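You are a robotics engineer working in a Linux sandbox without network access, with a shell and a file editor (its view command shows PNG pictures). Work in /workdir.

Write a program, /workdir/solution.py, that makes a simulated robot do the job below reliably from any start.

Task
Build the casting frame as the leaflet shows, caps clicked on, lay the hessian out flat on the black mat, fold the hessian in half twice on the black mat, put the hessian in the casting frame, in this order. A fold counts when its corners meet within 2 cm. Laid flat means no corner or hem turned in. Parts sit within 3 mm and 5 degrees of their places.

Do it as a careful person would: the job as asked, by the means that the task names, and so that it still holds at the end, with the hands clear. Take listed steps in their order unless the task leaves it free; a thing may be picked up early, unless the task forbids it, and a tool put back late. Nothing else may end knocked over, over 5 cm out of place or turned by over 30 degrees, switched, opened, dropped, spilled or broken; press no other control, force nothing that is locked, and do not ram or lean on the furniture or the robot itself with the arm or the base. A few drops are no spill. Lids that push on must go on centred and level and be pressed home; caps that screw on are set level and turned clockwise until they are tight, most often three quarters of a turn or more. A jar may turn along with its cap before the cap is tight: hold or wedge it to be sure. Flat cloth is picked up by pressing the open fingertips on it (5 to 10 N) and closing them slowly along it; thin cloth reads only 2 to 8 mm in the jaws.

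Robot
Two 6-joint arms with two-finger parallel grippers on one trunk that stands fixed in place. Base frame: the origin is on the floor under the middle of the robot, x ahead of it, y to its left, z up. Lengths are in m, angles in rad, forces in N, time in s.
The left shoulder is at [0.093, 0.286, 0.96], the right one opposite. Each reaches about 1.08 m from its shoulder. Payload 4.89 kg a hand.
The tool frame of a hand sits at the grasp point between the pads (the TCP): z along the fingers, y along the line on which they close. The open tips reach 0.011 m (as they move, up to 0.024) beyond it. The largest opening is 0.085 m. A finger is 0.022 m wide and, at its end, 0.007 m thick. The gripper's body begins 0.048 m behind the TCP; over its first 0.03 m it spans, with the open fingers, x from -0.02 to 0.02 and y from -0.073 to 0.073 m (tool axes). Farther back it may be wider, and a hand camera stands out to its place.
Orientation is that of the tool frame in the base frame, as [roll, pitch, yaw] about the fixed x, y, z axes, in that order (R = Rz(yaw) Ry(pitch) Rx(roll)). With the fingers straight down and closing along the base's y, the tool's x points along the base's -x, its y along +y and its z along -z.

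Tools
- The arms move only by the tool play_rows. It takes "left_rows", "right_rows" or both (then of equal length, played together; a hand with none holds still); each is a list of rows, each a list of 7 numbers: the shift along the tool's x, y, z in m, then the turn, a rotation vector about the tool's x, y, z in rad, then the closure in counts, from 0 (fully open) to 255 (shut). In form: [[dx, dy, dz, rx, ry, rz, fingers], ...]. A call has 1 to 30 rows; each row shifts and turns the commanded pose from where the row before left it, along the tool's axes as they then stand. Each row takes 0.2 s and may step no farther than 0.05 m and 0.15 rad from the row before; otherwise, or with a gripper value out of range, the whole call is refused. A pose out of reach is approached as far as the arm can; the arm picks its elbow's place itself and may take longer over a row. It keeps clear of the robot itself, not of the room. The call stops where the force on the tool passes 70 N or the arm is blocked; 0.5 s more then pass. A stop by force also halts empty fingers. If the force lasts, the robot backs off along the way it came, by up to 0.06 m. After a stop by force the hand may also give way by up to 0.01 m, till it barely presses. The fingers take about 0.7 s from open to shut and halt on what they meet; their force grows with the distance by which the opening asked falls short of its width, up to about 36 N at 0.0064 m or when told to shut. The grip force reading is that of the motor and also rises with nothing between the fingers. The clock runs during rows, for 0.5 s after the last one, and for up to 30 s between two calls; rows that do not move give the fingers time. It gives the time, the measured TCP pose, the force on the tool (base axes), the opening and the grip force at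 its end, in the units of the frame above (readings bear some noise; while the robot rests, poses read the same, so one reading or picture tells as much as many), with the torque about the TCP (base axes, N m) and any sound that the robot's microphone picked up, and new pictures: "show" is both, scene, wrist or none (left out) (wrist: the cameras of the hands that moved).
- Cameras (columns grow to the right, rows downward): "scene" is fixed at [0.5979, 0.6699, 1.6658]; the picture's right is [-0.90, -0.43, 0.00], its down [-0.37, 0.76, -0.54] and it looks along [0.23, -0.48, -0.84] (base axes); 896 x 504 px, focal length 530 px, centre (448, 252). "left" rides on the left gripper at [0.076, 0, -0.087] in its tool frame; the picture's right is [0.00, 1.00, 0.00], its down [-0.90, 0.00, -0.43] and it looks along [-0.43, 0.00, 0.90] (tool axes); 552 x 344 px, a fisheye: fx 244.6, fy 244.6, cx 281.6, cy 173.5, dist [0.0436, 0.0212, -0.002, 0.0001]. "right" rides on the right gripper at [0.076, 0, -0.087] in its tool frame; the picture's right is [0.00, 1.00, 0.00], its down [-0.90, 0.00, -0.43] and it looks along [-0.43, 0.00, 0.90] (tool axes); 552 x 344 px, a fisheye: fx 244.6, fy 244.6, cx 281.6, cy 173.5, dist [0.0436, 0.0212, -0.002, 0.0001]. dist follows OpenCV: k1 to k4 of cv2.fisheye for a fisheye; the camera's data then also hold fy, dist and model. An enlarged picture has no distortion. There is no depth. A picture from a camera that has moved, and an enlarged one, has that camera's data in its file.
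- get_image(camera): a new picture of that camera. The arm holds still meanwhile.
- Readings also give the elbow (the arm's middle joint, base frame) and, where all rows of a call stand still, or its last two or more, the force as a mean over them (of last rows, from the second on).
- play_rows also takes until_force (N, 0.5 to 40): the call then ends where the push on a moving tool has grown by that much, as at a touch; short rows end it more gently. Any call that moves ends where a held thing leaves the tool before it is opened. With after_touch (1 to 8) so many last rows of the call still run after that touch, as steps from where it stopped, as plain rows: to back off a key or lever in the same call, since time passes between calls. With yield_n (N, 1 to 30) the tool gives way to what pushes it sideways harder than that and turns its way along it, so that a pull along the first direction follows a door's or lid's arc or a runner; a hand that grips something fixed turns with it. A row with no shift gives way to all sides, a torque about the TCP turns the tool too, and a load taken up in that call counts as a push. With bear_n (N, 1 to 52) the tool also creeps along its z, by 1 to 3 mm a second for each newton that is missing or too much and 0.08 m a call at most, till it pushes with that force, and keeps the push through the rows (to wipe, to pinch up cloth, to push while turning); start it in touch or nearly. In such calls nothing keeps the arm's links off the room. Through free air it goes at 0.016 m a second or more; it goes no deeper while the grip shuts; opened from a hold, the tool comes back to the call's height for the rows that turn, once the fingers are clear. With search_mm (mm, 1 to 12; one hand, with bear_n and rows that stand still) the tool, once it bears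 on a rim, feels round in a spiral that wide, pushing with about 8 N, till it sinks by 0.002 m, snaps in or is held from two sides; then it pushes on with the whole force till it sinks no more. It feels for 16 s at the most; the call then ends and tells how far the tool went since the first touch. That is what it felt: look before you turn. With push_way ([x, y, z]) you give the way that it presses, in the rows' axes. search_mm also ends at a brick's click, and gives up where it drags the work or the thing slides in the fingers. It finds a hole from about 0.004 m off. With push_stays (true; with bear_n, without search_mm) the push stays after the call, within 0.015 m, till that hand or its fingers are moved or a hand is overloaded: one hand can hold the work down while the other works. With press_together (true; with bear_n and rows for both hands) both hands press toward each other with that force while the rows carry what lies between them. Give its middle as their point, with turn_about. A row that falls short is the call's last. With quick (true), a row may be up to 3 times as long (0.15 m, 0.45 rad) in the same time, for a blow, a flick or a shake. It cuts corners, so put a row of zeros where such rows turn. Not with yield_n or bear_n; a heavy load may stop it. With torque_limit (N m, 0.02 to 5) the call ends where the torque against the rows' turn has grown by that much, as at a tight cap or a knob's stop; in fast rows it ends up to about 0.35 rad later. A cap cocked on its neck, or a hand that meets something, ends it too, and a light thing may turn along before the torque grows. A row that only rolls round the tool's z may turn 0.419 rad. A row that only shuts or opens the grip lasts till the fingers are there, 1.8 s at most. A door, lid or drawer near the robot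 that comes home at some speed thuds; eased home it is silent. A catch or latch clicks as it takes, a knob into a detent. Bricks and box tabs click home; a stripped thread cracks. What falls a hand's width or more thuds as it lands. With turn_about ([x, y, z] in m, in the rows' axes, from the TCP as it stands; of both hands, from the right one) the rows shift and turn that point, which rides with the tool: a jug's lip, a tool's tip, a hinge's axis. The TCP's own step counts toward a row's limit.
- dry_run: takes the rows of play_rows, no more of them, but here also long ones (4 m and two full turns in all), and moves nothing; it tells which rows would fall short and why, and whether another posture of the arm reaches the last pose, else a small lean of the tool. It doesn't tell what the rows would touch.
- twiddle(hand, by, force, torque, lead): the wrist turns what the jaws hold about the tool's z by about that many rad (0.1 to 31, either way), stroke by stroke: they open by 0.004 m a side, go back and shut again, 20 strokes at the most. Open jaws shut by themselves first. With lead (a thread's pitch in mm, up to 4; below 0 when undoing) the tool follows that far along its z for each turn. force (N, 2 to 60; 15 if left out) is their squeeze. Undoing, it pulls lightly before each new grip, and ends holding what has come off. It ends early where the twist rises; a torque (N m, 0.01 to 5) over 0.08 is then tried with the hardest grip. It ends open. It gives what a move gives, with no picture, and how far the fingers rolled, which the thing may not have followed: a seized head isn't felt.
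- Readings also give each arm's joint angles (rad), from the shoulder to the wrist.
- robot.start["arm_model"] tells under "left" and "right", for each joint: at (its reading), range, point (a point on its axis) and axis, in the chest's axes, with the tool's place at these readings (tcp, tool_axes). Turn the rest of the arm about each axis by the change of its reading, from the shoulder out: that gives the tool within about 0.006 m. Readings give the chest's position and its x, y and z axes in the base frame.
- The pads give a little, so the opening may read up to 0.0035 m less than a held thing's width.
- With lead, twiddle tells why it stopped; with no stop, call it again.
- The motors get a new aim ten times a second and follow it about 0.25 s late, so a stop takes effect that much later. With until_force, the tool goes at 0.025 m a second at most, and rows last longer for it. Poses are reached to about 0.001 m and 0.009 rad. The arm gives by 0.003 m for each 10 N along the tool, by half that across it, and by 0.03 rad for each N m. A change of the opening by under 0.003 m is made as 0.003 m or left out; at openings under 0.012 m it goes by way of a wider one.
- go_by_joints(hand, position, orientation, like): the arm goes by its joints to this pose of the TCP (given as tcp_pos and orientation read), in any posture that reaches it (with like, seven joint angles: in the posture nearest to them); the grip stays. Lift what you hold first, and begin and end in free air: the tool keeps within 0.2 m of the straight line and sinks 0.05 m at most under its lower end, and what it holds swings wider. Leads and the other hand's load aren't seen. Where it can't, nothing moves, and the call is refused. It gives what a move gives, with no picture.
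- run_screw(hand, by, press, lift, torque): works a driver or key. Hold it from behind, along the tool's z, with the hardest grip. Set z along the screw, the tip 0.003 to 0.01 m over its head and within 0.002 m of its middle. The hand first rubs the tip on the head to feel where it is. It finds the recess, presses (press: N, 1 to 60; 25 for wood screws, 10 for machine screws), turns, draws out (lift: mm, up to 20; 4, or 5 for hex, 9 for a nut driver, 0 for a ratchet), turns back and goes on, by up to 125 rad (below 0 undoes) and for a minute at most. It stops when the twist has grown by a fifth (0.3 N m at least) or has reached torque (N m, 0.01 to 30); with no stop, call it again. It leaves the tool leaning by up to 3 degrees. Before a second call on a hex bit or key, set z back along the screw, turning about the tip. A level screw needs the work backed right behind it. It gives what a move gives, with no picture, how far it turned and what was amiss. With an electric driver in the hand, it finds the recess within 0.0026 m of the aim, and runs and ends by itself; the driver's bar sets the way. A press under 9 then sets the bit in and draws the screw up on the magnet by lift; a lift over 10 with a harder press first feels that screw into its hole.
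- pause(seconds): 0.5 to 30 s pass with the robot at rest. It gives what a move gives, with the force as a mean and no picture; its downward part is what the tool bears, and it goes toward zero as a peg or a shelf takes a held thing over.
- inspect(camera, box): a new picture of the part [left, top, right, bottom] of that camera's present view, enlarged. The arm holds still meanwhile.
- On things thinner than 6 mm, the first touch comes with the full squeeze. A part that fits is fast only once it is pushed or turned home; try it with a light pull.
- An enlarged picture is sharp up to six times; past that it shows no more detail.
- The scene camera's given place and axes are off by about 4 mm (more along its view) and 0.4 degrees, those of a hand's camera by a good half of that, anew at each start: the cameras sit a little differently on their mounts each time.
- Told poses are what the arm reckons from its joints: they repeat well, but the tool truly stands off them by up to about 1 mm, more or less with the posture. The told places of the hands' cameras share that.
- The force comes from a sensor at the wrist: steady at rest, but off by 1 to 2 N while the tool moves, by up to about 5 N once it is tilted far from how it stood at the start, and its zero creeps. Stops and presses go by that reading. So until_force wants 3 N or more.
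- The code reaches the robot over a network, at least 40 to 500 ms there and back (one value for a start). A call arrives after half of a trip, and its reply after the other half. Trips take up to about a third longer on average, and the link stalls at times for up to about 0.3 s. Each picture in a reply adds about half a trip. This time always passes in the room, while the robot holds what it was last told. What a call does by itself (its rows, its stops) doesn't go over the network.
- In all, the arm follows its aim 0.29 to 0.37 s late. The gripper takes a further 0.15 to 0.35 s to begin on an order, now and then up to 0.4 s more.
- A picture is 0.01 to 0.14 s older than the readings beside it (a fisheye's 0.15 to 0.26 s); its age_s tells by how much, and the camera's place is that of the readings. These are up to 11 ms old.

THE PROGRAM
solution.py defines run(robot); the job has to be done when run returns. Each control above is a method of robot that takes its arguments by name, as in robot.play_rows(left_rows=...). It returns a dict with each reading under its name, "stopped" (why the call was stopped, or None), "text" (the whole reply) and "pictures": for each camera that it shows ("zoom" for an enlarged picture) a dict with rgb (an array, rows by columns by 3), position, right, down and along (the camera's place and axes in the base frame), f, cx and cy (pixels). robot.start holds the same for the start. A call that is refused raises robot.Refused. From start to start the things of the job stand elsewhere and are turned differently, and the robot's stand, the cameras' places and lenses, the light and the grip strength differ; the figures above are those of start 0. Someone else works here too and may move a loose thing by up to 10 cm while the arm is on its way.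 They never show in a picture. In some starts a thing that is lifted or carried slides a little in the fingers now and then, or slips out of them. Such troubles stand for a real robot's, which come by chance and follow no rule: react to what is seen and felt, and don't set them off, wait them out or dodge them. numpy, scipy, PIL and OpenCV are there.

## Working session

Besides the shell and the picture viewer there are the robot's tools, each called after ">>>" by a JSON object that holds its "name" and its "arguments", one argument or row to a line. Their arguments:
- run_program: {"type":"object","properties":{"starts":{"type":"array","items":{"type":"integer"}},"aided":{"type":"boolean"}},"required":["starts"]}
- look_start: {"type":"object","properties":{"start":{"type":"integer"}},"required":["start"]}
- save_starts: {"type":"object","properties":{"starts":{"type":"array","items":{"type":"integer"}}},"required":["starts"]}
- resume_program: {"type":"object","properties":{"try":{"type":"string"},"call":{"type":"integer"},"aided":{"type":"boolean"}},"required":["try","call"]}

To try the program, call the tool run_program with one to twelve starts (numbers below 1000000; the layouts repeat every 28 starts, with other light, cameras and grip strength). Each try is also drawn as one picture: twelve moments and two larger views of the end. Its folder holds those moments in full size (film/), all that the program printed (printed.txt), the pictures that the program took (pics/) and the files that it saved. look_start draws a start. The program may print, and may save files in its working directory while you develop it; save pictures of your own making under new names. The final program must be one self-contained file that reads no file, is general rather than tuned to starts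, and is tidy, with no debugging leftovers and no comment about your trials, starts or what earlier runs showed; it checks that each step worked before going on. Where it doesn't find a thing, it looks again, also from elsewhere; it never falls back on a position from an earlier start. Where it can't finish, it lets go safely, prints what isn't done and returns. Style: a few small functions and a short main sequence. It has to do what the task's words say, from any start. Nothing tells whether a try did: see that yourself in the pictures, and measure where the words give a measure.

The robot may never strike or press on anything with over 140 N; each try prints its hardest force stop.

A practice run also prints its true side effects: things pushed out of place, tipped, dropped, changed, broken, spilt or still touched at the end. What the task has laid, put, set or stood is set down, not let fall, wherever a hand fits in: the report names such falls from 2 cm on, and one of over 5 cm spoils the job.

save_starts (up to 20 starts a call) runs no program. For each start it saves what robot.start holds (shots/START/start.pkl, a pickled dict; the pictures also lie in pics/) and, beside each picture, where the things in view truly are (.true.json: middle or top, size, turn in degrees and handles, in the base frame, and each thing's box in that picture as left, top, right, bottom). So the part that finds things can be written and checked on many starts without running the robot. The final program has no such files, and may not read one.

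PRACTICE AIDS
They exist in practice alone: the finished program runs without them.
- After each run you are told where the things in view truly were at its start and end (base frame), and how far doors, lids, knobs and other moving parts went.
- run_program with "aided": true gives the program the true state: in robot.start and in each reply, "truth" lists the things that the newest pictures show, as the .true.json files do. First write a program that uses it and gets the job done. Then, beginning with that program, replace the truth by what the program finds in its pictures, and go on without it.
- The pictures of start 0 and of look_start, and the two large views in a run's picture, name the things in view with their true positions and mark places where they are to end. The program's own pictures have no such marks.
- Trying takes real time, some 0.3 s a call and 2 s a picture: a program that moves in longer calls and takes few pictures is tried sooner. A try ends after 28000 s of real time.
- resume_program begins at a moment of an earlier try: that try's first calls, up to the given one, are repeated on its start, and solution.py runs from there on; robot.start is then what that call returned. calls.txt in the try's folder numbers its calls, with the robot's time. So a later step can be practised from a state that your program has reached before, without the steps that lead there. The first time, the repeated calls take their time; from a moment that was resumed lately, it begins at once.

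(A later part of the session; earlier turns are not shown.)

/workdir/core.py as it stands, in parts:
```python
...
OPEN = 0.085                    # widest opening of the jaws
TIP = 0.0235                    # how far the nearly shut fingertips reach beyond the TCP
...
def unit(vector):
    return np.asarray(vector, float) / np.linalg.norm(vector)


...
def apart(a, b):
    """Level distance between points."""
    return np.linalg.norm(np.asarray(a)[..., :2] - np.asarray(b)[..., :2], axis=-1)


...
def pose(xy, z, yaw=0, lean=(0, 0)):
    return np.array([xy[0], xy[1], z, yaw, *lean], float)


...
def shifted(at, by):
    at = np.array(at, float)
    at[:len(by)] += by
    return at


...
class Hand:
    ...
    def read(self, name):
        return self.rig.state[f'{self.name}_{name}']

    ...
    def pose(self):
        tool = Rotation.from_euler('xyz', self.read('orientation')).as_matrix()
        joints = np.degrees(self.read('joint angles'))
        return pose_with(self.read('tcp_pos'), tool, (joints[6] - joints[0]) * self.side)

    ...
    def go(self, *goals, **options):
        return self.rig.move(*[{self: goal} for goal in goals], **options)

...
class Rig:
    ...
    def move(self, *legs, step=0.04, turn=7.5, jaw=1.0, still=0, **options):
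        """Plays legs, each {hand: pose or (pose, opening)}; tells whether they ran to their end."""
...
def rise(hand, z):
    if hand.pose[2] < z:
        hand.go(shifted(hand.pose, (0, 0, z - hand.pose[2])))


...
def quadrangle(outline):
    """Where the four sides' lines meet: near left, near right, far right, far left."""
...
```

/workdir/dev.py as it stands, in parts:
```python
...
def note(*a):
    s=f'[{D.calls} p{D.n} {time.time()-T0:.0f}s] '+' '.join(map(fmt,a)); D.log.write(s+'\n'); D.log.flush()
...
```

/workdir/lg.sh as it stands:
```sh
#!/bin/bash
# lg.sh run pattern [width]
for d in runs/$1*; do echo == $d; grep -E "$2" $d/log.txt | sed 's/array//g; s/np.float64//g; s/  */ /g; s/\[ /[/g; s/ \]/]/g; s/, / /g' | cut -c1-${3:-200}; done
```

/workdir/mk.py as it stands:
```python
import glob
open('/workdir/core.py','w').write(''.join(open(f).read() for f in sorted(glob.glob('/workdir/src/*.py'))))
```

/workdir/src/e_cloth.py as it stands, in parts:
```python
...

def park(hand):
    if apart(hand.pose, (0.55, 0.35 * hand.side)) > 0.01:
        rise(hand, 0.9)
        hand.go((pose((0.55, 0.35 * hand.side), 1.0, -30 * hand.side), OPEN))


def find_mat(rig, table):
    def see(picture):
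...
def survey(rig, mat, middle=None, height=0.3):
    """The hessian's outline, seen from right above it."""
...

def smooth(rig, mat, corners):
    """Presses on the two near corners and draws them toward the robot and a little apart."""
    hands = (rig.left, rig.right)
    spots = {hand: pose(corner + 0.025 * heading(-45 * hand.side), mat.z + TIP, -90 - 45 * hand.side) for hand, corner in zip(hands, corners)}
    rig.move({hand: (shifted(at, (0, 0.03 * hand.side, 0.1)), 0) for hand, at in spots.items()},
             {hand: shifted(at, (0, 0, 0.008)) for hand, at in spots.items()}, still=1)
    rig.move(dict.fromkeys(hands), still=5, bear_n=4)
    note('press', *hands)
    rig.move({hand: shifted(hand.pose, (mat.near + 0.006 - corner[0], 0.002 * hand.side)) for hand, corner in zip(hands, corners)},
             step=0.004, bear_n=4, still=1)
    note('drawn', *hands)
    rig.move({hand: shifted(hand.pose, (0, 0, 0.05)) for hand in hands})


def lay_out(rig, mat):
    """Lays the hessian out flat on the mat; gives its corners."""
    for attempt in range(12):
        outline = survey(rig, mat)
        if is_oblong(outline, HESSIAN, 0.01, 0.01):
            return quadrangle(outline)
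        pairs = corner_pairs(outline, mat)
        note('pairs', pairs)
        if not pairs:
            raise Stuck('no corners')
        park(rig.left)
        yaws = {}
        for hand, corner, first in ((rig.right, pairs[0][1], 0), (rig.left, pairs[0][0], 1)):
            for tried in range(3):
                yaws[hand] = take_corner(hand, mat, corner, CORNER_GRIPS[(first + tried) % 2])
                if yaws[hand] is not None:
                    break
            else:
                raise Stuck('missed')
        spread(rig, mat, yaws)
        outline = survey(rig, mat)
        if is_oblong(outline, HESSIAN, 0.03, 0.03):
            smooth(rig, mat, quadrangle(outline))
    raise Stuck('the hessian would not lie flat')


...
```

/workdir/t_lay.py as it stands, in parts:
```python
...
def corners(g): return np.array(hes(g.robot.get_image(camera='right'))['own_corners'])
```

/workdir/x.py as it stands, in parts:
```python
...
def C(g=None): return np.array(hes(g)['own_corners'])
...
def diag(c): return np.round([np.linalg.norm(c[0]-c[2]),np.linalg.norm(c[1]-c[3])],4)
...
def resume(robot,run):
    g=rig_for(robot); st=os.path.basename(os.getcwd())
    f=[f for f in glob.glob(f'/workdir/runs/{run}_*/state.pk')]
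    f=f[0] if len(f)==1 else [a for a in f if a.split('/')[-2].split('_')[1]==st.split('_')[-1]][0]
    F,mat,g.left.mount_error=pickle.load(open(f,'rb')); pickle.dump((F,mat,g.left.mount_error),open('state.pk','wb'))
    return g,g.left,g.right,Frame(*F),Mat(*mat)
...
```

```bash
cd /workdir && ./lg.sh 057 'p1[0-9] .*(survey|oblong|pinch|\*|laid|hang|down|faces)' 175; python3 outl.py '(0.72,-0.02)' 0.19 057_start3[67]:12 057_start38:12 057_start38:13 057_start38:14 057_start40:14
```

```text
== runs/057_start36
[51 p10 168s] survey [0.775 -0.0021] [([[0.907 0.131 0.743] [0.912 -0.12 0.743] [0.64 -0.139 0.743] [0.637 0.115 0.745]] 0.99 0.75)]
[51 p10 168s] oblong [[0.6362 0.1205] [0.6386 -0.1392] [0.9156 -0.1197] [0.9072 0.1333]] [0.2745 0.2564] 1.0004 0.0033 0.0024
[58 p10 209s] pinch L[0.6652 -0.0068 0.7676][3.3 0.2 0.] F[-0.1 -0.7 0.9] T[-0.05 -0.08 -0.01] w=0.0025 R[0.8836 0.0043 0.7676][3.4 2.1 1.] F[0.8 -1.7 2.0] T[-0.08 -0.01 0.0] 
[61 p11 230s] laid [[[0.911 0.031 0.743] [0.9 0.008 0.743] [0.635 0.031 0.743] [0.637 0.029 0.745]]]
[67 p11 246s] * {'right hand out of reach approached as far as the arm can': 'row 1 (row 1: the arm would meet the other arm; short by 0.004 m and 0.0 rad)'}
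[68 p11 246s] * {'left hand out of reach approached as far as the arm can': 'row 1 (row 1: the arm would meet the other arm; short by 0.039 m and 0.0 rad)'}
[69 p12 247s] survey [0.7072 -0.0299] [([[0.847 0.025 0.743] [0.847 0.014 0.743] [0.577 0.032 0.729] [0.575 0.031 0.736]] 0.5 0.756)]
[69 p12 247s] oblong [[1.1945 -0.1276] [0.8071 -0.0681] [0.824 -0.066] [-0.1099 0.2615]] [0.6891 0.6908] 0.6342 0.7203 0.5609
== runs/057_start37
[51 p10 161s] survey [0.7724 0.0023] [([[0.908 0.137 0.743] [0.911 -0.118 0.743] [0.636 -0.122 0.746] [0.638 0.123 0.749]] 1.0 0.749)]
[51 p10 161s] oblong [[0.6324 0.126] [0.6391 -0.1311] [0.9146 -0.1238] [0.9081 0.1343]] [0.2757 0.2576] 0.9991 0.0067 0.0036
[58 p10 194s] pinch L[0.664 -0.0017 0.7682][1.6 0.3 0.1] F[-0.3 0.8 1.4] T[-0.01 -0.02 -0.01] w=0.0024 R[0.8837 0.0047 0.7681][1.6 2.1 1.] F[-0.2 -0.9 3.6] T[0.06 0.08 0.01] w
[61 p11 217s] laid [[[0.914 0.029 0.745] [0.909 0.027 0.743] [0.638 0.026 0.743] [0.64 0.025 0.752]]]
[67 p11 233s] * {'right hand out of reach approached as far as the arm can': 'row 2 (row 2: the arm would meet the other arm; short by 0.035 m and 0.052 rad)'}
[68 p11 234s] * {'left hand out of reach approached as far as the arm can': 'row 1 (row 1: the arm would meet the other arm; short by 0.036 m and 0.0 rad)'}
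[69 p12 235s] survey [0.68 -0.0361] [([[0.848 0.02 0.745] [0.846 0.018 0.743] [0.576 0.026 0.73] [0.573 0.024 0.743]] 0.51 0.753)]
[69 p12 235s] oblong [[0.4632 0.0237] [0.6867 -0.0877] [0.8928 -0.07] [0.0985 0.0222]] [0.2858 0.5247] 6.2630 0.4131 0.2490
== runs/057_start38
[51 p10 165s] survey [0.7751 0.0103] [([[0.908 0.142 0.743] [0.91 -0.111 0.743] [0.636 -0.123 0.744] [0.632 0.131 0.743]] 1.0 0.748)]
[51 p10 165s] oblong [[0.6343 0.1344] [0.6395 -0.1238] [0.9165 -0.1147] [0.9138 0.1448]] [0.2784 0.2589] 0.9995 0.0052 0.0049
[58 p10 202s] pinch L[0.6647 0.0063 0.7669][2.1 -0.1 -0.4] F[0.0 -0.6 1.0] T[-0.05 -0.04 -0.01] w=0.0024 R[0.8879 0.0146 0.769][1.9 3.6 2.1] F[-0.2 1.9 2.8] T[0.05 -0.13 0.01]
[61 p11 224s] laid [[[0.915 0.033 0.744] [0.906 0.032 0.743] [0.631 0.02 0.743] [0.638 0.026 0.743]]]
[69 p12 243s] survey [0.7107 -0.0359] [([[0.848 0.025 0.745] [0.841 0.024 0.743] [0.571 0.018 0.727] [0.572 0.025 0.737]] 0.51 0.755)]
[69 p12 243s] oblong [[0.5732 0.0304] [0.5707 -0.1004] [0.8527 -0.1024] [0.8508 0.0288]] [0.2798 0.131] 0.9903 0.0078 0.0016
[72 p12 277s] faces L[0.5658 0.0179 0.7519][-97.7 66.7 -15.1] F[-0.1 2.2 0.1] T[-0.07 0.04 -0.36] w=0.012 R[0.5657 -0.0871 0.7515][98. 66.9 15.5] F[-0.3 -0.2 3.8] T[0.0 0.16 -
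[82 p13 322s] survey [0.7945 -0.0374] [([[0.844 0.027 0.745] [0.838 0.026 0.743] [0.847 0.009 0.767] [0.86 0.019 0.754]] 0.26 0.767)]
[88 p14 337s] survey [0.7944 -0.0373] [([[0.844 0.027 0.745] [0.838 0.026 0.743] [0.85 0.009 0.765] [0.861 0.019 0.754]] 0.26 0.765)]
[88 p14 337s] oblong [[0.7205 0.0316] [0.7205 -0.1028] [0.8586 -0.1063] [0.8693 0.0267]] [0.1434 0.1339] 1.0031 0.0042 0.0035
[94 p14 370s] pinch L[0.7462 -0.035 0.7718][-90. 4. -0.1] F[-1.3 0.2 0.5] T[-0.03 -0.09 -0.03] w=0.006
[96 p15 387s] hang [[[0.785 0.021 0.831] [0.775 0.017 0.835] [0.815 0.024 0.847] [0.809 0.021 0.833]]]
[100 p16 440s] down L[0.7077 0.3057 0.7891][-90.1 0.2 -0.2] F[-0.2 0.7 2.5] T[-0.09 0.01 0.0] w=0.0056 [[[0.824 0.368 0.762] [0.812 0.368 0.762] [0.822 0.357 0.784] [0.832 0.3
== runs/057_start39
[51 p10 169s] survey [0.7722 0.0098] [([[0.906 0.145 0.743] [0.911 -0.108 0.743] [0.636 -0.125 0.745] [0.632 0.132 0.743]] 1.0 0.748)]
[51 p10 169s] oblong [[0.6308 0.1339] [0.6358 -0.1266] [0.9165 -0.1111] [0.9068 0.1452]] [0.2787 0.2585] 0.9975 0.0052 0.0045
[57 p10 188s] * {'stopped': 'stopped in row 15 (left hand): the held thing left the tool; the commanded pose is now the measured one' 'stopped in row 15 (left hand)': 'the hel
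[59 p10 195s] pinch L[0.662 0.0047 0.772][2.7 -0.3 -0.3] F[-0.1 0.0 0.2] T[0.01 -0.02 0.0] w=0.0024 R[0.884 0.0144 0.7714][2.7 3.6 1.3] F[0.0 -0.2 0.0] T[0.03 -0.01 -0.01] w=0
== runs/057_start40
[51 p10 168s] survey [0.7729 0.0115] [([[0.905 0.146 0.743] [0.912 -0.108 0.743] [0.638 -0.123 0.743] [0.632 0.131 0.743]] 1.0 0.748)]
[51 p10 168s] oblong [[0.6309 0.1362] [0.6382 -0.1248] [0.916 -0.1101] [0.9088 0.1469]] [0.2781 0.259] 0.9966 0.0047 0.0050
[58 p10 211s] pinch L[0.663 0.0064 0.7674][2.3 0.5 -0.3] F[0.2 -2.3 2.5] T[0.03 -0.01 0.01] w=0.0029 R[0.885 0.017 0.7678][2.7 3.8 2.1] F[0.4 0.0 3.0] T[0.02 0.07 0.0] w=0.002
[61 p11 232s] laid [[[0.917 0.033 0.744] [0.908 0.032 0.743] [0.636 0.03 0.743] [0.639 0.032 0.745]]]
[69 p12 251s] survey [0.7102 -0.033] [([[0.849 0.024 0.745] [0.843 0.023 0.743] [0.572 0.028 0.731] [0.572 0.03 0.738]] 0.53 0.751)]
[69 p12 251s] oblong [[0.5738 0.0354] [0.5685 -0.0961] [0.8516 -0.1013] [0.8516 0.0277]] [0.2805 0.1303] 0.9903 0.0080 0.0024
[72 p12 279s] faces L[0.5648 0.0224 0.7512][-98. 66.7 -15.1] F[1.9 -1.1 1.4] T[0.06 0.16 0.11] w=0.0029 R[0.5648 -0.083 0.7511][98.5 66.6 15.5] F[1.2 -0.8 0.1] T[0.12 0.15 0.0
[82 p13 321s] survey [0.7946 -0.0359] [([[0.848 0.025 0.745] [0.843 0.023 0.743] [0.859 0.02 0.754] [0.862 0.02 0.751]] 0.27 0.762)]
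[88 p14 337s] survey [0.7946 -0.0356] [([[0.848 0.025 0.745] [0.843 0.023 0.743] [0.859 0.02 0.754] [0.862 0.02 0.751]] 0.27 0.762)]
[88 p14 337s] oblong [[0.7227 0.034] [0.7194 -0.0989] [0.8599 -0.1074] [0.8684 0.0248]] [0.1434 0.1327] 1.0039 0.0024 0.0031
[94 p14 370s] pinch L[0.747 -0.0332 0.7704][-91.6 4. -0.4] F[-1.3 -0.4 1.1] T[0.02 0.03 0.01] w=0.0068
[96 p15 385s] hang [[[0.784 0.022 0.829] [0.777 0.02 0.834] [0.803 0.033 0.839] [0.804 0.025 0.833]]]
[100 p16 421s] down L[0.7072 0.3073 0.789][-90. -0.2 -0.1] F[-0.4 -0.5 1.7] T[0.08 -0.02 0.01] w=0.0065 [[[0.824 0.368 0.763] [0.813 0.368 0.762] [0.828 0.366 0.775] [0.829 0.
== runs/057_start41
[51 p10 147s] survey [0.7731 0.0087] [([[0.906 0.143 0.743] [0.911 -0.112 0.743] [0.636 -0.124 0.746] [0.632 0.129 0.743]] 1.0 0.747)]
[51 p10 147s] oblong [[0.6316 0.1318] [0.6395 -0.1271] [0.9155 -0.1137] [0.9075 0.142]] [0.2762 0.2574] 1.0001 0.0047 0.0034
[58 p10 172s] pinch L[0.6632 0.004 0.7685][2.5 0.4 -0.2] F[0.4 1.0 0.9] T[-0.15 0.0 -0.01] w=0.0023 R[0.8836 0.012 0.7676][2.5 2.5 1.6] F[-0.5 -2.4 2.8] T[-0.03 -0.01 0.01] w=
```

View /workdir/v/a.jpg

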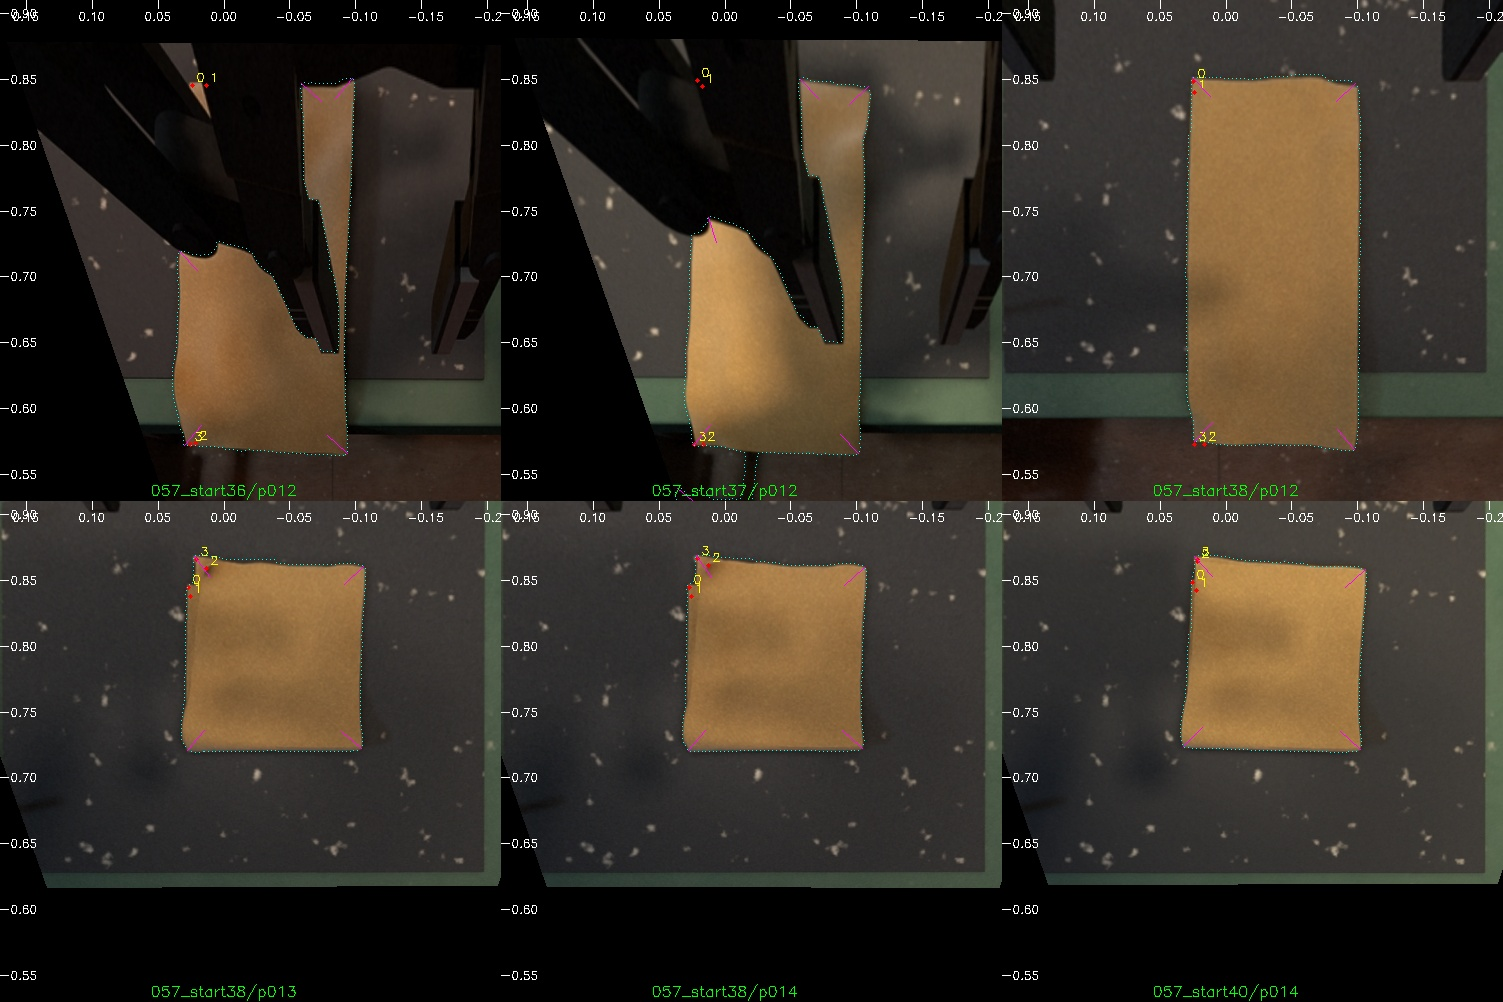

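```bash
cd /workdir && python3 - <<'E'
p='/workdir/src/e_cloth.py'; s=open(p).read()
a=s.index("def smooth("); b=s.index("def lay_out")
s=s[:a]+'''def tug(rig, mat, corners, shifts):
    """Presses on corners and draws them along the mat; shifts is {hand: (corner's index, shift)}."""
    inward = {hand: unit(corners.mean(0) - corners[i]) for hand, (i, _) in shifts.items()}
    spots = {hand: pose(corners[i] + 0.025 * inward[hand], mat.z + TIP, -90 * hand.side) for hand, (i, _) in shifts.items()}
    rig.move({hand: (shifted(at, (0, 0.03 * hand.side, 0.1)), 0) for hand, at in spots.items()},
             {hand: shifted(at, (0, 0, 0.006)) for hand, at in spots.items()}, still=1)
    rig.move(dict.fromkeys(spots), still=6, bear_n=5)
    note('press', *spots)
    rig.move({hand: shifted(hand.pose, by) for hand, (_, by) in shifts.items()}, step=0.003, bear_n=5, still=2)
    note('drawn', *spots)
    rig.move({hand: shifted(hand.pose, (0, 0, 0.05)) for hand in spots})


'''+s[b:]
s=s.replace('''def park(hand):
    if apart(hand.pose, (0.55, 0.35 * hand.side)) > 0.01:
        rise(hand, 0.9)
        hand.go((pose((0.55, 0.35 * hand.side), 1.0, -30 * hand.side), OPEN))
''','''def park(hand):
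    """Takes a hand up and out to its own side."""
    aside = pose((0.6, 0.36 * hand.side), 1.0, -30 * hand.side)
    if apart(hand.pose, aside) > 0.01:
        rise(hand, 0.88)
        hand.go(pose((hand.pose[0] * 0.8 + 0.12, 0.27 * hand.side), max(hand.pose[2], 0.95), hand.pose[3]), (aside, OPEN))
''')
open(p,'w').write(s)
E
python3 mk.py
cat > solution.py <<'E'
import sys; sys.path.insert(0,'/workdir')
from x import *
def run(robot):
    g,L,R,F,mat=resume(robot,'057')
    for s in (0.003,0.005,0.008,0):
        c=quadrangle(survey(g,mat)); print(s,diag(c),diag(C()),C().tolist())
        if s: u=unit(c[0]-c[2]); tug(g,mat,c,{L:(0,s*u),R:(2,-s*u)})
E
```

```text
(no output)
```

>>> {"name": "resume_program", "arguments": {
  "try": "057_start40",
  "call": 50,
  "aided": true
}}

```text
start 40: the program ran to its end; ended at 203 s after 30 calls; force stops 0; side effects: none; picture: runs/058_start40/film.png
truly, at the start (base frame, m): long fence middle [0.939, 0.346, 0.758], turned -89.0 degrees; short fence middle [0.985, 0.018, 0.758], turned -95.0 degrees; long fence middle [1.008, 0.295, 0.758], turned -93.0 degrees; short fence middle [1.032, 0.027, 0.758], turned -90.0 degrees; pin cap middle [0.633, 0.465, 0.749], turned 22.0 degrees; pin cap middle [0.685, 0.471, 0.749], turned 23.0 degrees; pin cap middle [0.752, 0.497, 0.749], turned -32.0 degrees; pin cap middle [0.793, 0.481, 0.749], turned 14.0 degrees; hessian middle [0.782, -0.016, 0.759], its own corners [[0.764, 0.093, 0.743], [0.796, -0.004, 0.743], [0.867, -0.114, 0.743], [0.679, -0.031, 0.743]], 35% lying open; black mat top [0.785, -0.015, 0.742], turned -90.0 degrees; casting frame top [0.77, 0.305, 0.761], turned -90.0 degrees; red peg middle [0.79, -0.26, 0.748], turned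 -95.0 degrees
truly, at the end (base frame, m): long fence middle [0.939, 0.346, 0.758], turned -89.0 degrees; short fence middle [0.985, 0.018, 0.758], turned -95.0 degrees; long fence middle [1.008, 0.295, 0.758], turned -93.0 degrees; short fence middle [1.032, 0.027, 0.758], turned -90.0 degrees; pin cap middle [0.633, 0.465, 0.749], turned 22.0 degrees; pin cap middle [0.685, 0.471, 0.749], turned 23.0 degrees; pin cap middle [0.752, 0.497, 0.749], turned -32.0 degrees; pin cap middle [0.793, 0.481, 0.749], turned 14.0 degrees; hessian middle [0.772, 0.01, 0.743], its own corners [[0.904, 0.145, 0.743], [0.918, -0.112, 0.743], [0.642, -0.122, 0.743], [0.627, 0.133, 0.743]], 100% lying open; black mat top [0.785, -0.015, 0.742], turned -90.0 degrees; casting frame top [0.77, 0.305, 0.761], turned -90.0 degrees; red peg middle [0.79, -0.26, 0.748], turned -95.0 degrees; yellow peg middle [0.85, -0.26, 0.748], turned -86.0 degrees; grey t-shirt middle [0.894, -0.53, 0.742], its own corners (two of the hem, then the upper outer ends) [[0.634, -0.712, 0.742], [0.634, -0.348, 0.743], [1.021, -0.255, 0.743], [1.021, -0.805, 0.743]], the middle of its top edge [1.118, -0.53, 0.742], 100% lying open; blue tin middle [1.03, -0.17, 0.757], turned -90.0 degrees
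0.003 [0.378  0.3811] [0.379  0.3681] [[0.905, 0.146, 0.743], [0.912, -0.108, 0.743], [0.638, -0.123, 0.743], [0.632, 0.131, 0.743]]
0.005 [0.3768 0.3816] [0.379  0.3711] [[0.905, 0.146, 0.743], [0.913, -0.109, 0.743], [0.639, -0.124, 0.743], [0.63, 0.131, 0.743]]
0.008 [0.3815 0.3799] [0.3783 0.3746] [[0.905, 0.146, 0.743], [0.915, -0.11, 0.743], [0.64, -0.124, 0.743], [0.629, 0.132, 0.743]]
0 [0.3851 0.3771] [0.3741 0.3804] [[0.904, 0.145, 0.743], [0.918, -0.112, 0.743], [0.642, -0.122, 0.743], [0.627, 0.133, 0.743]]
```

```bash
cd /workdir && ./lg.sh 058 'press|drawn|\*' 220; ./lg.sh 057 'p9 .*(survey|press|drawn)' 200
```

```text
== runs/058_start40
[5 p1 166s] press L[0.6499 0.1212 0.7674][-90.1 -0.1 0.4] F[-0.9 0.3 5.1] T[0.02 0.03 0.02] w=0.0 R[0.899 -0.0932 0.7671][90.2 0.3 0.1] F[-0.1 -0.9 5.4] T[0.05 0.18 0.01] w=0.0
[6 p1 170s] drawn L[0.648 0.1222 0.7672][-90.1 0.1 0.2] F[1.8 -3.2 5.3] T[-0.03 -0.03 0.02] w=0.0 R[0.9005 -0.0938 0.7673][90.3 0.2 0.3] F[-2.0 1.7 5.5] T[0.12 0.18 -0.02] w=0.0
[14 p2 188s] press L[0.65 0.1188 0.7671][-90. 0.2 -0.5] F[-1.5 0.0 5.1] T[0.09 -0.03 0.02] w=0.0 R[0.8976 -0.0924 0.7672][90. -0.1 -0.1] F[-0.5 -0.4 4.9] T[-0.04 0.16 0.0] w=0.0
[15 p2 191s] drawn L[0.6476 0.1211 0.7672][-90. 0.6 -0.7] F[3.1 -2.3 4.9] T[0.03 -0.08 0.01] w=0.0 R[0.9004 -0.0944 0.7674][90. -0.2 0.1] F[-2.6 2.7 5.5] T[0.07 0.11 -0.01] w=0.0
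[23 p3 209s] press L[0.6475 0.1189 0.7673][-90. -0.2 -0.2] F[-0.6 -0.1 4.4] T[0.07 0.02 0.02] w=0.0 R[0.9029 -0.0979 0.7671][89.9 0.2 -0.2] F[-0.7 -0.2 5.5] T[-0.07 0.17 0.01] w=0.0
[24 p3 213s] drawn L[0.6421 0.1234 0.7672][-90. -0. -0.4] F[1.6 -2.7 5.3] T[-0.01 -0.03 0.02] w=0.0 R[0.9087 -0.1018 0.7672][89.9 0.1 -0.] F[-2.4 1.5 5.5] T[0.07 0.14 -0.01] w=0.0
== runs/057_start36
[42 p9 148s] survey [0.7771 -0.0008] [([[0.908 0.135 0.743] [0.917 -0.115 0.743] [0.647 -0.138 0.748] [0.638 0.115 0.744]] 0.99 0.75)]
[44 p9 155s] press L[0.6533 0.1015 0.7701][-134.9 -0. -0.1] F[0.7 0.2 0.5] T[-0.03 0.11 -0.01] w=0.0 R[0.6597 -0.1214 0.7672][-44.9 0.4 -0.] F[-1.6 -1.0 6.6] T[0.03 0.07 0.0] w=0.0
[45 p9 158s] drawn L[0.649 0.1029 0.7673][-134.9 0.1 -0.1] F[1.3 0.5 3.5] T[0.08 0.03 0.0] w=0.0 R[0.6492 -0.1232 0.7673][-45. 0.6 0.1] F[3.5 0.5 3.9] T[0.03 -0.07 0.0] w=0.0
== runs/057_start37
[42 p9 140s] survey [0.7761 0.0024] [([[0.908 0.138 0.743] [0.916 -0.116 0.743] [0.647 -0.122 0.745] [0.64 0.12 0.743]] 0.99 0.753)]
[44 p9 147s] press L[0.6486 0.1072 0.7701][-135.1 0.2 -0.1] F[-0.3 0.2 1.0] T[-0.02 -0.07 0.01] w=0.0 R[0.6634 -0.117 0.7679][-45.2 0.1 -0.4] F[0.4 0.0 1.3] T[-0.02 0.06 0.01] w=0.0
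[45 p9 151s] drawn L[0.6497 0.109 0.7675][-135.1 0.3 -0.2] F[-1.9 -0.5 5.6] T[-0.04 -0.05 0.0] w=0.0 R[0.6505 -0.1192 0.7674][-45.2 0.3 -0.3] F[4.3 1.3 3.9] T[-0.03 0.12 0.0] w=0.0
== runs/057_start38
[42 p9 146s] survey [0.7748 0.01] [([[0.908 0.143 0.743] [0.911 -0.111 0.743] [0.64 -0.123 0.746] [0.633 0.13 0.743]] 1.0 0.749)]
[44 p9 152s] press L[0.6517 0.117 0.7669][-134.9 -0.1 -0.] F[-1.1 -0.2 4.8] T[0.1 0.0 0.02] w=0.0 R[0.6595 -0.1064 0.7676][-44.9 0.1 -0.2] F[-1.1 -0.4 4.7] T[-0.04 -0.03 0.02] w=0.0
[45 p9 155s] drawn L[0.6518 0.1177 0.7667][-135. -0.1 -0.2] F[0.1 -3.3 4.9] T[-0.05 0.05 0.01] w=0.0 R[0.6528 -0.1082 0.7678][-44.9 0.3 -0.1] F[2.8 0.9 3.5] T[0.03 -0.05 0.01] w=0.0
== runs/057_start39
[42 p9 147s] survey [0.7748 0.0108] [([[0.906 0.147 0.743] [0.914 -0.108 0.743] [0.641 -0.124 0.745] [0.633 0.132 0.743]] 1.0 0.75)]
[44 p9 155s] press L[0.6485 0.1155 0.7678][-135.2 -0.1 -0.1] F[-0.6 -0.2 3.5] T[0.06 -0.04 0.02] w=0.0 R[0.6572 -0.1092 0.7677][-44.8 -0.1 -0.3] F[-0.9 -1.0 4.6] T[0.05 0.04 0.01] w=0.0
[45 p9 158s] drawn L[0.6496 0.1171 0.7679][-135.2 -0.2 -0.2] F[-1.2 -2.4 3.4] T[0.03 -0.04 0.02] w=0.0 R[0.6496 -0.1106 0.7677][-44.9 0.1 -0.3] F[3.3 0.7 4.1] T[0.06 -0.02 0.0] w=0.0
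== runs/057_start40
[42 p9 147s] survey [0.7743 0.0122] [([[0.905 0.146 0.743] [0.913 -0.108 0.743] [0.643 -0.123 0.743] [0.633 0.131 0.743]] 1.0 0.749)]
[44 p9 155s] press L[0.6484 0.1159 0.7672][-135.2 0. -0.3] F[-1.4 0.1 5.9] T[0.06 0.02 0.03] w=0.0 R[0.6583 -0.1079 0.7674][-45.1 -0.2 -0.1] F[-0.5 -0.5 4.4] T[-0.01 0.05 0.0] w=0.0
[45 p9 158s] drawn L[0.6503 0.1177 0.7674][-135.2 -0.1 -0.4] F[-2.6 -2.2 4.3] T[0.01 -0.02 0.01] w=0.0 R[0.652 -0.1102 0.7675][-45.1 0.1 -0.1] F[3.3 0.0 3.2] T[0.08 0.08 0.0] w=0.0
== runs/057_start41
[42 p9 129s] survey [0.7748 0.0094] [([[0.907 0.144 0.743] [0.914 -0.11 0.743] [0.641 -0.124 0.748] [0.634 0.129 0.743]] 1.0 0.75)]
[44 p9 136s] press L[0.6508 0.1128 0.7679][-134.9 0.3 -0.3] F[-1.6 1.0 6.8] T[-0.04 -0.01 0.01] w=0.0 R[0.6608 -0.1107 0.7673][-44.9 0.2 -0.1] F[-0.8 0.1 3.9] T[-0.07 0.0 -0.01] w=0.0
[45 p9 139s] drawn L[0.6515 0.114 0.7682][-134.9 0.3 -0.4] F[-0.8 -1.8 2.7] T[-0.07 -0.05 0.01] w=0.0 R[0.6519 -0.1119 0.7676][-44.9 0.4 -0.] F[3.1 0.2 3.7] T[0.0 -0.04 -0.01] w=0.0
```

```bash
cd /workdir; ls; wc -l src/*.py; cat src/a_base.py
```

```text
__pycache__
core.py
dev.py
kin.py
lg.sh
lib.py
m.py
mk.py
ms.py
ortho.py
outl.py
pics
runs
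sh.py
shots
solution.py
src
start0
t_lay.py
t_pinch.py
tile.py
v
x.py
  232 src/a_base.py
  122 src/b_see.py
  242 src/c_frame.py
   85 src/d_see_cloth.py
  260 src/e_cloth.py
  941 total
"""Builds the casting frame, lays the hessian out, folds it twice and puts it in the frame.

A hand's pose is [x, y, z, yaw, lean_x, lean_y]: the TCP in m, then in degrees the turn about the
vertical and how far the fingertips lean toward +x and +y. The jaws close across the yaw's heading.
"""
import itertools
from collections import namedtuple

import cv2
import numpy as np
from scipy.ndimage import gaussian_filter1d, minimum_filter1d
from scipy.optimize import least_squares
from scipy.spatial.transform import Rotation

OPEN = 0.085                    # widest opening of the jaws
TIP = 0.0235                    # how far the nearly shut fingertips reach beyond the TCP
CAMERA = np.array([0.076, 0, -0.087])
UP = np.array([0, 0, 1.0])


class Stuck(Exception):
    """A step of the job could not be done."""


class Slipped(Exception):
    """A move with the hessian went wrong; it has to be laid out anew."""


# ---------------------------------------------------------------- geometry

def unit(vector):
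    return np.asarray(vector, float) / np.linalg.norm(vector)


def heading(degrees):
    return np.array([np.cos(np.radians(degrees)), np.sin(np.radians(degrees))])


def bearing(vector):
    return np.degrees(np.arctan2(vector[1], vector[0]))


def nearest(angle, to, period=180):
    """The angle, give or take whole periods, that lies nearest to another."""
    return to + (angle - to + period / 2) % period - period / 2


def apart(a, b):
    """Level distance between points."""
    return np.linalg.norm(np.asarray(a)[..., :2] - np.asarray(b)[..., :2], axis=-1)


def spin(yaw):
    return Rotation.from_euler('z', yaw, degrees=True).as_matrix()


def pose(xy, z, yaw=0, lean=(0, 0)):
    return np.array([xy[0], xy[1], z, yaw, *lean], float)


def axes(at):
    """The tool's x, y and z at a pose, as columns."""
    lean = Rotation.from_rotvec([at[5], -at[4], 0], degrees=True).as_matrix()
    return lean @ spin(at[3]) @ np.diag([-1.0, 1, -1])


def pose_with(position, tool, yaw):
    """The pose that has these axes, its yaw nearest to the one given."""
    lean = heading(bearing(tool[:, 2])) * np.degrees(np.arccos(np.clip(-tool[2, 2], -1, 1)))
    return np.array([*position, nearest(-bearing(axes([0, 0, 0, 0, *lean]).T @ tool[:, 0]), yaw, 360), *lean])


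def shifted(at, by):
    at = np.array(at, float)
    at[:len(by)] += by
    return at


def backed(at, distance):
    return shifted(at, -distance * axes(at)[:, 2])


# ---------------------------------------------------------------- arms

class Hand:
    def __init__(self, rig, name):
        self.rig, self.name = rig, name
        self.side = 1 if name == 'left' else -1
        self.root = np.array([0.06, 0.42 * self.side, 0.96])
        self.opening = self.width if self.read('gripper_force') < 5 else 0.0
        self.mount_error = np.zeros(6)

    def read(self, name):
        return self.rig.state[f'{self.name}_{name}']

    @property
    def width(self):
        return self.read('grip_width')

    @property
    def pose(self):
        tool = Rotation.from_euler('xyz', self.read('orientation')).as_matrix()
        joints = np.degrees(self.read('joint angles'))
        return pose_with(self.read('tcp_pos'), tool, (joints[6] - joints[0]) * self.side)

    def slack(self, at):
        """How much farther the arm could stretch at a pose."""
        fingers = axes(at)[:, 2]
        wrist = at[:3] - 0.242 * fingers - self.root
        swing = bearing(wrist) + self.side * np.degrees(np.arcsin(0.134 / np.hypot(*wrist[:2])))
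        forearm = wrist - 0.1 * unit(np.cross(fingers, [*heading(swing + 90), 0]))
        return 0.817 - np.hypot(forearm[:2] @ heading(swing), forearm[2])

    def reachable(self, at, margin=0.008):
        """The pose, leaning outward as far as the arm needs."""
        at = np.array(at, float)
        while self.slack(at) < margin and np.hypot(*at[4:]) < 65:
            at[4:] += 0.5 * unit((at[:3] - self.root)[:2])
        return at

    def go(self, *goals, **options):
        return self.rig.move(*[{self: goal} for goal in goals], **options)

    def settle(self, at):
        """Goes to a pose and takes out what is left of the arm's error."""
        for _ in range(4):
            self.go(at, still=1)
            error = np.abs(self.pose - at)
            if error[:3].max() < 0.0003 and error[3:].max() < 0.12:
                break

    def feel(self, to, force=4):
        """Moves gently toward a pose; tells whether something was met on the way."""
        return not self.go(to, step=0.005, until_force=force)

    def grip(self, opening, **options):
        self.go((None, opening), still=2, **options)

    def look(self, half=160, row=160):
        """An undistorted picture from the hand's camera."""
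        box = [281 - half, row - half, 281 + half, row + half]
        return remounted(self.rig.robot.inspect(camera=self.name, box=box)['pictures']['zoom'], self.mount_error)


class Rig:
    def __init__(self, robot):
        self.robot, self.state = robot, robot.start
        self.left, self.right = Hand(self, 'left'), Hand(self, 'right')

    def move(self, *legs, step=0.04, turn=7.5, jaw=1.0, still=0, **options):
        """Plays legs, each {hand: pose or (pose, opening)}; tells whether they ran to their end."""
        ways = {hand: [np.r_[hand.pose, hand.opening]] for leg in legs for hand in leg}
        for leg in legs:
            changes = {}
            for hand, way in ways.items():
                at, opening = leg[hand] if isinstance(leg.get(hand), tuple) else (leg.get(hand), None)
                goal = np.r_[way[-1][:6] if at is None else hand.reachable(at),
                             way[-1][6] if opening is None else opening]
                changes[hand] = goal - way[-1]
            count = int(np.ceil(max(max(np.linalg.norm(d[:3]) / step, np.linalg.norm(d[3:6]) / turn,
                                        abs(d[6]) / jaw, 1e-3) for d in changes.values())))
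            for hand, way in ways.items():
                between = [way[-1] + changes[hand] * (i + 1) / count for i in range(count)]
                way += [np.r_[hand.reachable(at[:6], 0.004), at[6]] for at in between]
        for way in ways.values():
            way += [way[-1]] * still
        for first in range(0, len(way) - 1, 30):
            parts = {hand: way[first:first + 31] for hand, way in ways.items()}
            self.state = self.robot.play_rows(**{f'{h.name}_rows': rows(part) for h, part in parts.items()}, **options)
            for hand, part in parts.items():
                hand.opening = part[-1][6]
            if self.state['stopped'] or any('out of reach' in key for key in self.state):
                return False
        return True


def rows(way):
    return [[*map(float, axes(a).T @ (b - a)[:3]),
             *map(float, Rotation.from_matrix(axes(a).T @ axes(b)).as_rotvec()),
             int(np.clip(round((0.0853 - b[6]) / 0.000334), 0, 255))] for a, b in zip(way, way[1:])]


# ---------------------------------------------------------------- pictures

def camera_axes(picture):
    return np.array([picture['right'], picture['down'], picture['along']]).T


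def remounted(picture, error):
    """The picture with its camera shifted and turned by the error of its mount."""
    frame = camera_axes(picture)
    right, down, along = (frame @ Rotation.from_rotvec(error[3:]).as_matrix()).T
    return {**picture, 'position': picture['position'] + frame @ error[:3], 'right': right, 'down': down, 'along': along}


def project(picture, points):
    local = (np.asarray(points, float) - picture['position']) @ camera_axes(picture)
    return local[..., :2] / np.maximum(local[..., 2:], 1e-3) * picture['f'] + (picture['cx'], picture['cy'])


def on_plane(picture, pixels, z):
    """Where the pixels' rays meet a level plane."""
    flat = (np.asarray(pixels, float) - (picture['cx'], picture['cy'])) / picture['f']
    rays = np.concatenate([flat, np.ones_like(flat[..., :1])], -1) @ camera_axes(picture).T
    return picture['position'] + rays * (z - picture['position'][2]) / rays[..., 2:]


def shades(picture):
    """Per pixel the logarithms of red over green, of blue over green, and of red."""
    red, green, blue = cv2.split(np.log(cv2.GaussianBlur(picture['rgb'].astype(np.float32), (0, 0), 0.9) + 2))
    return np.dstack([red - green, blue - green, red])


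def sample(picture, image, points):
    """The image's values at a two-dimensional array of points; NaN outside the picture."""
    pixels = project(picture, points).astype(np.float32)
    return cv2.remap(image, pixels, None, cv2.INTER_LINEAR, borderValue=(np.nan,) * 4)


def plane_grid(centre, half, z, cell):
    steps = np.arange(-half, half + cell / 2, cell)
    return np.dstack([*np.meshgrid(centre[0] + steps, centre[1] + steps, indexing='ij'), np.full((len(steps),) * 2, z)])


def disc(diameter):
    return cv2.getStructuringElement(cv2.MORPH_ELLIPSE, (diameter, diameter))


def blobs(mask, least=30):
    """The outlines of a mask's patches, largest first."""
    outlines = cv2.findContours(np.uint8(mask), cv2.RETR_EXTERNAL, cv2.CHAIN_APPROX_NONE)[0]
    return [o[:, 0] for o in sorted(outlines, key=cv2.contourArea, reverse=True) if cv2.contourArea(o) > least]
```

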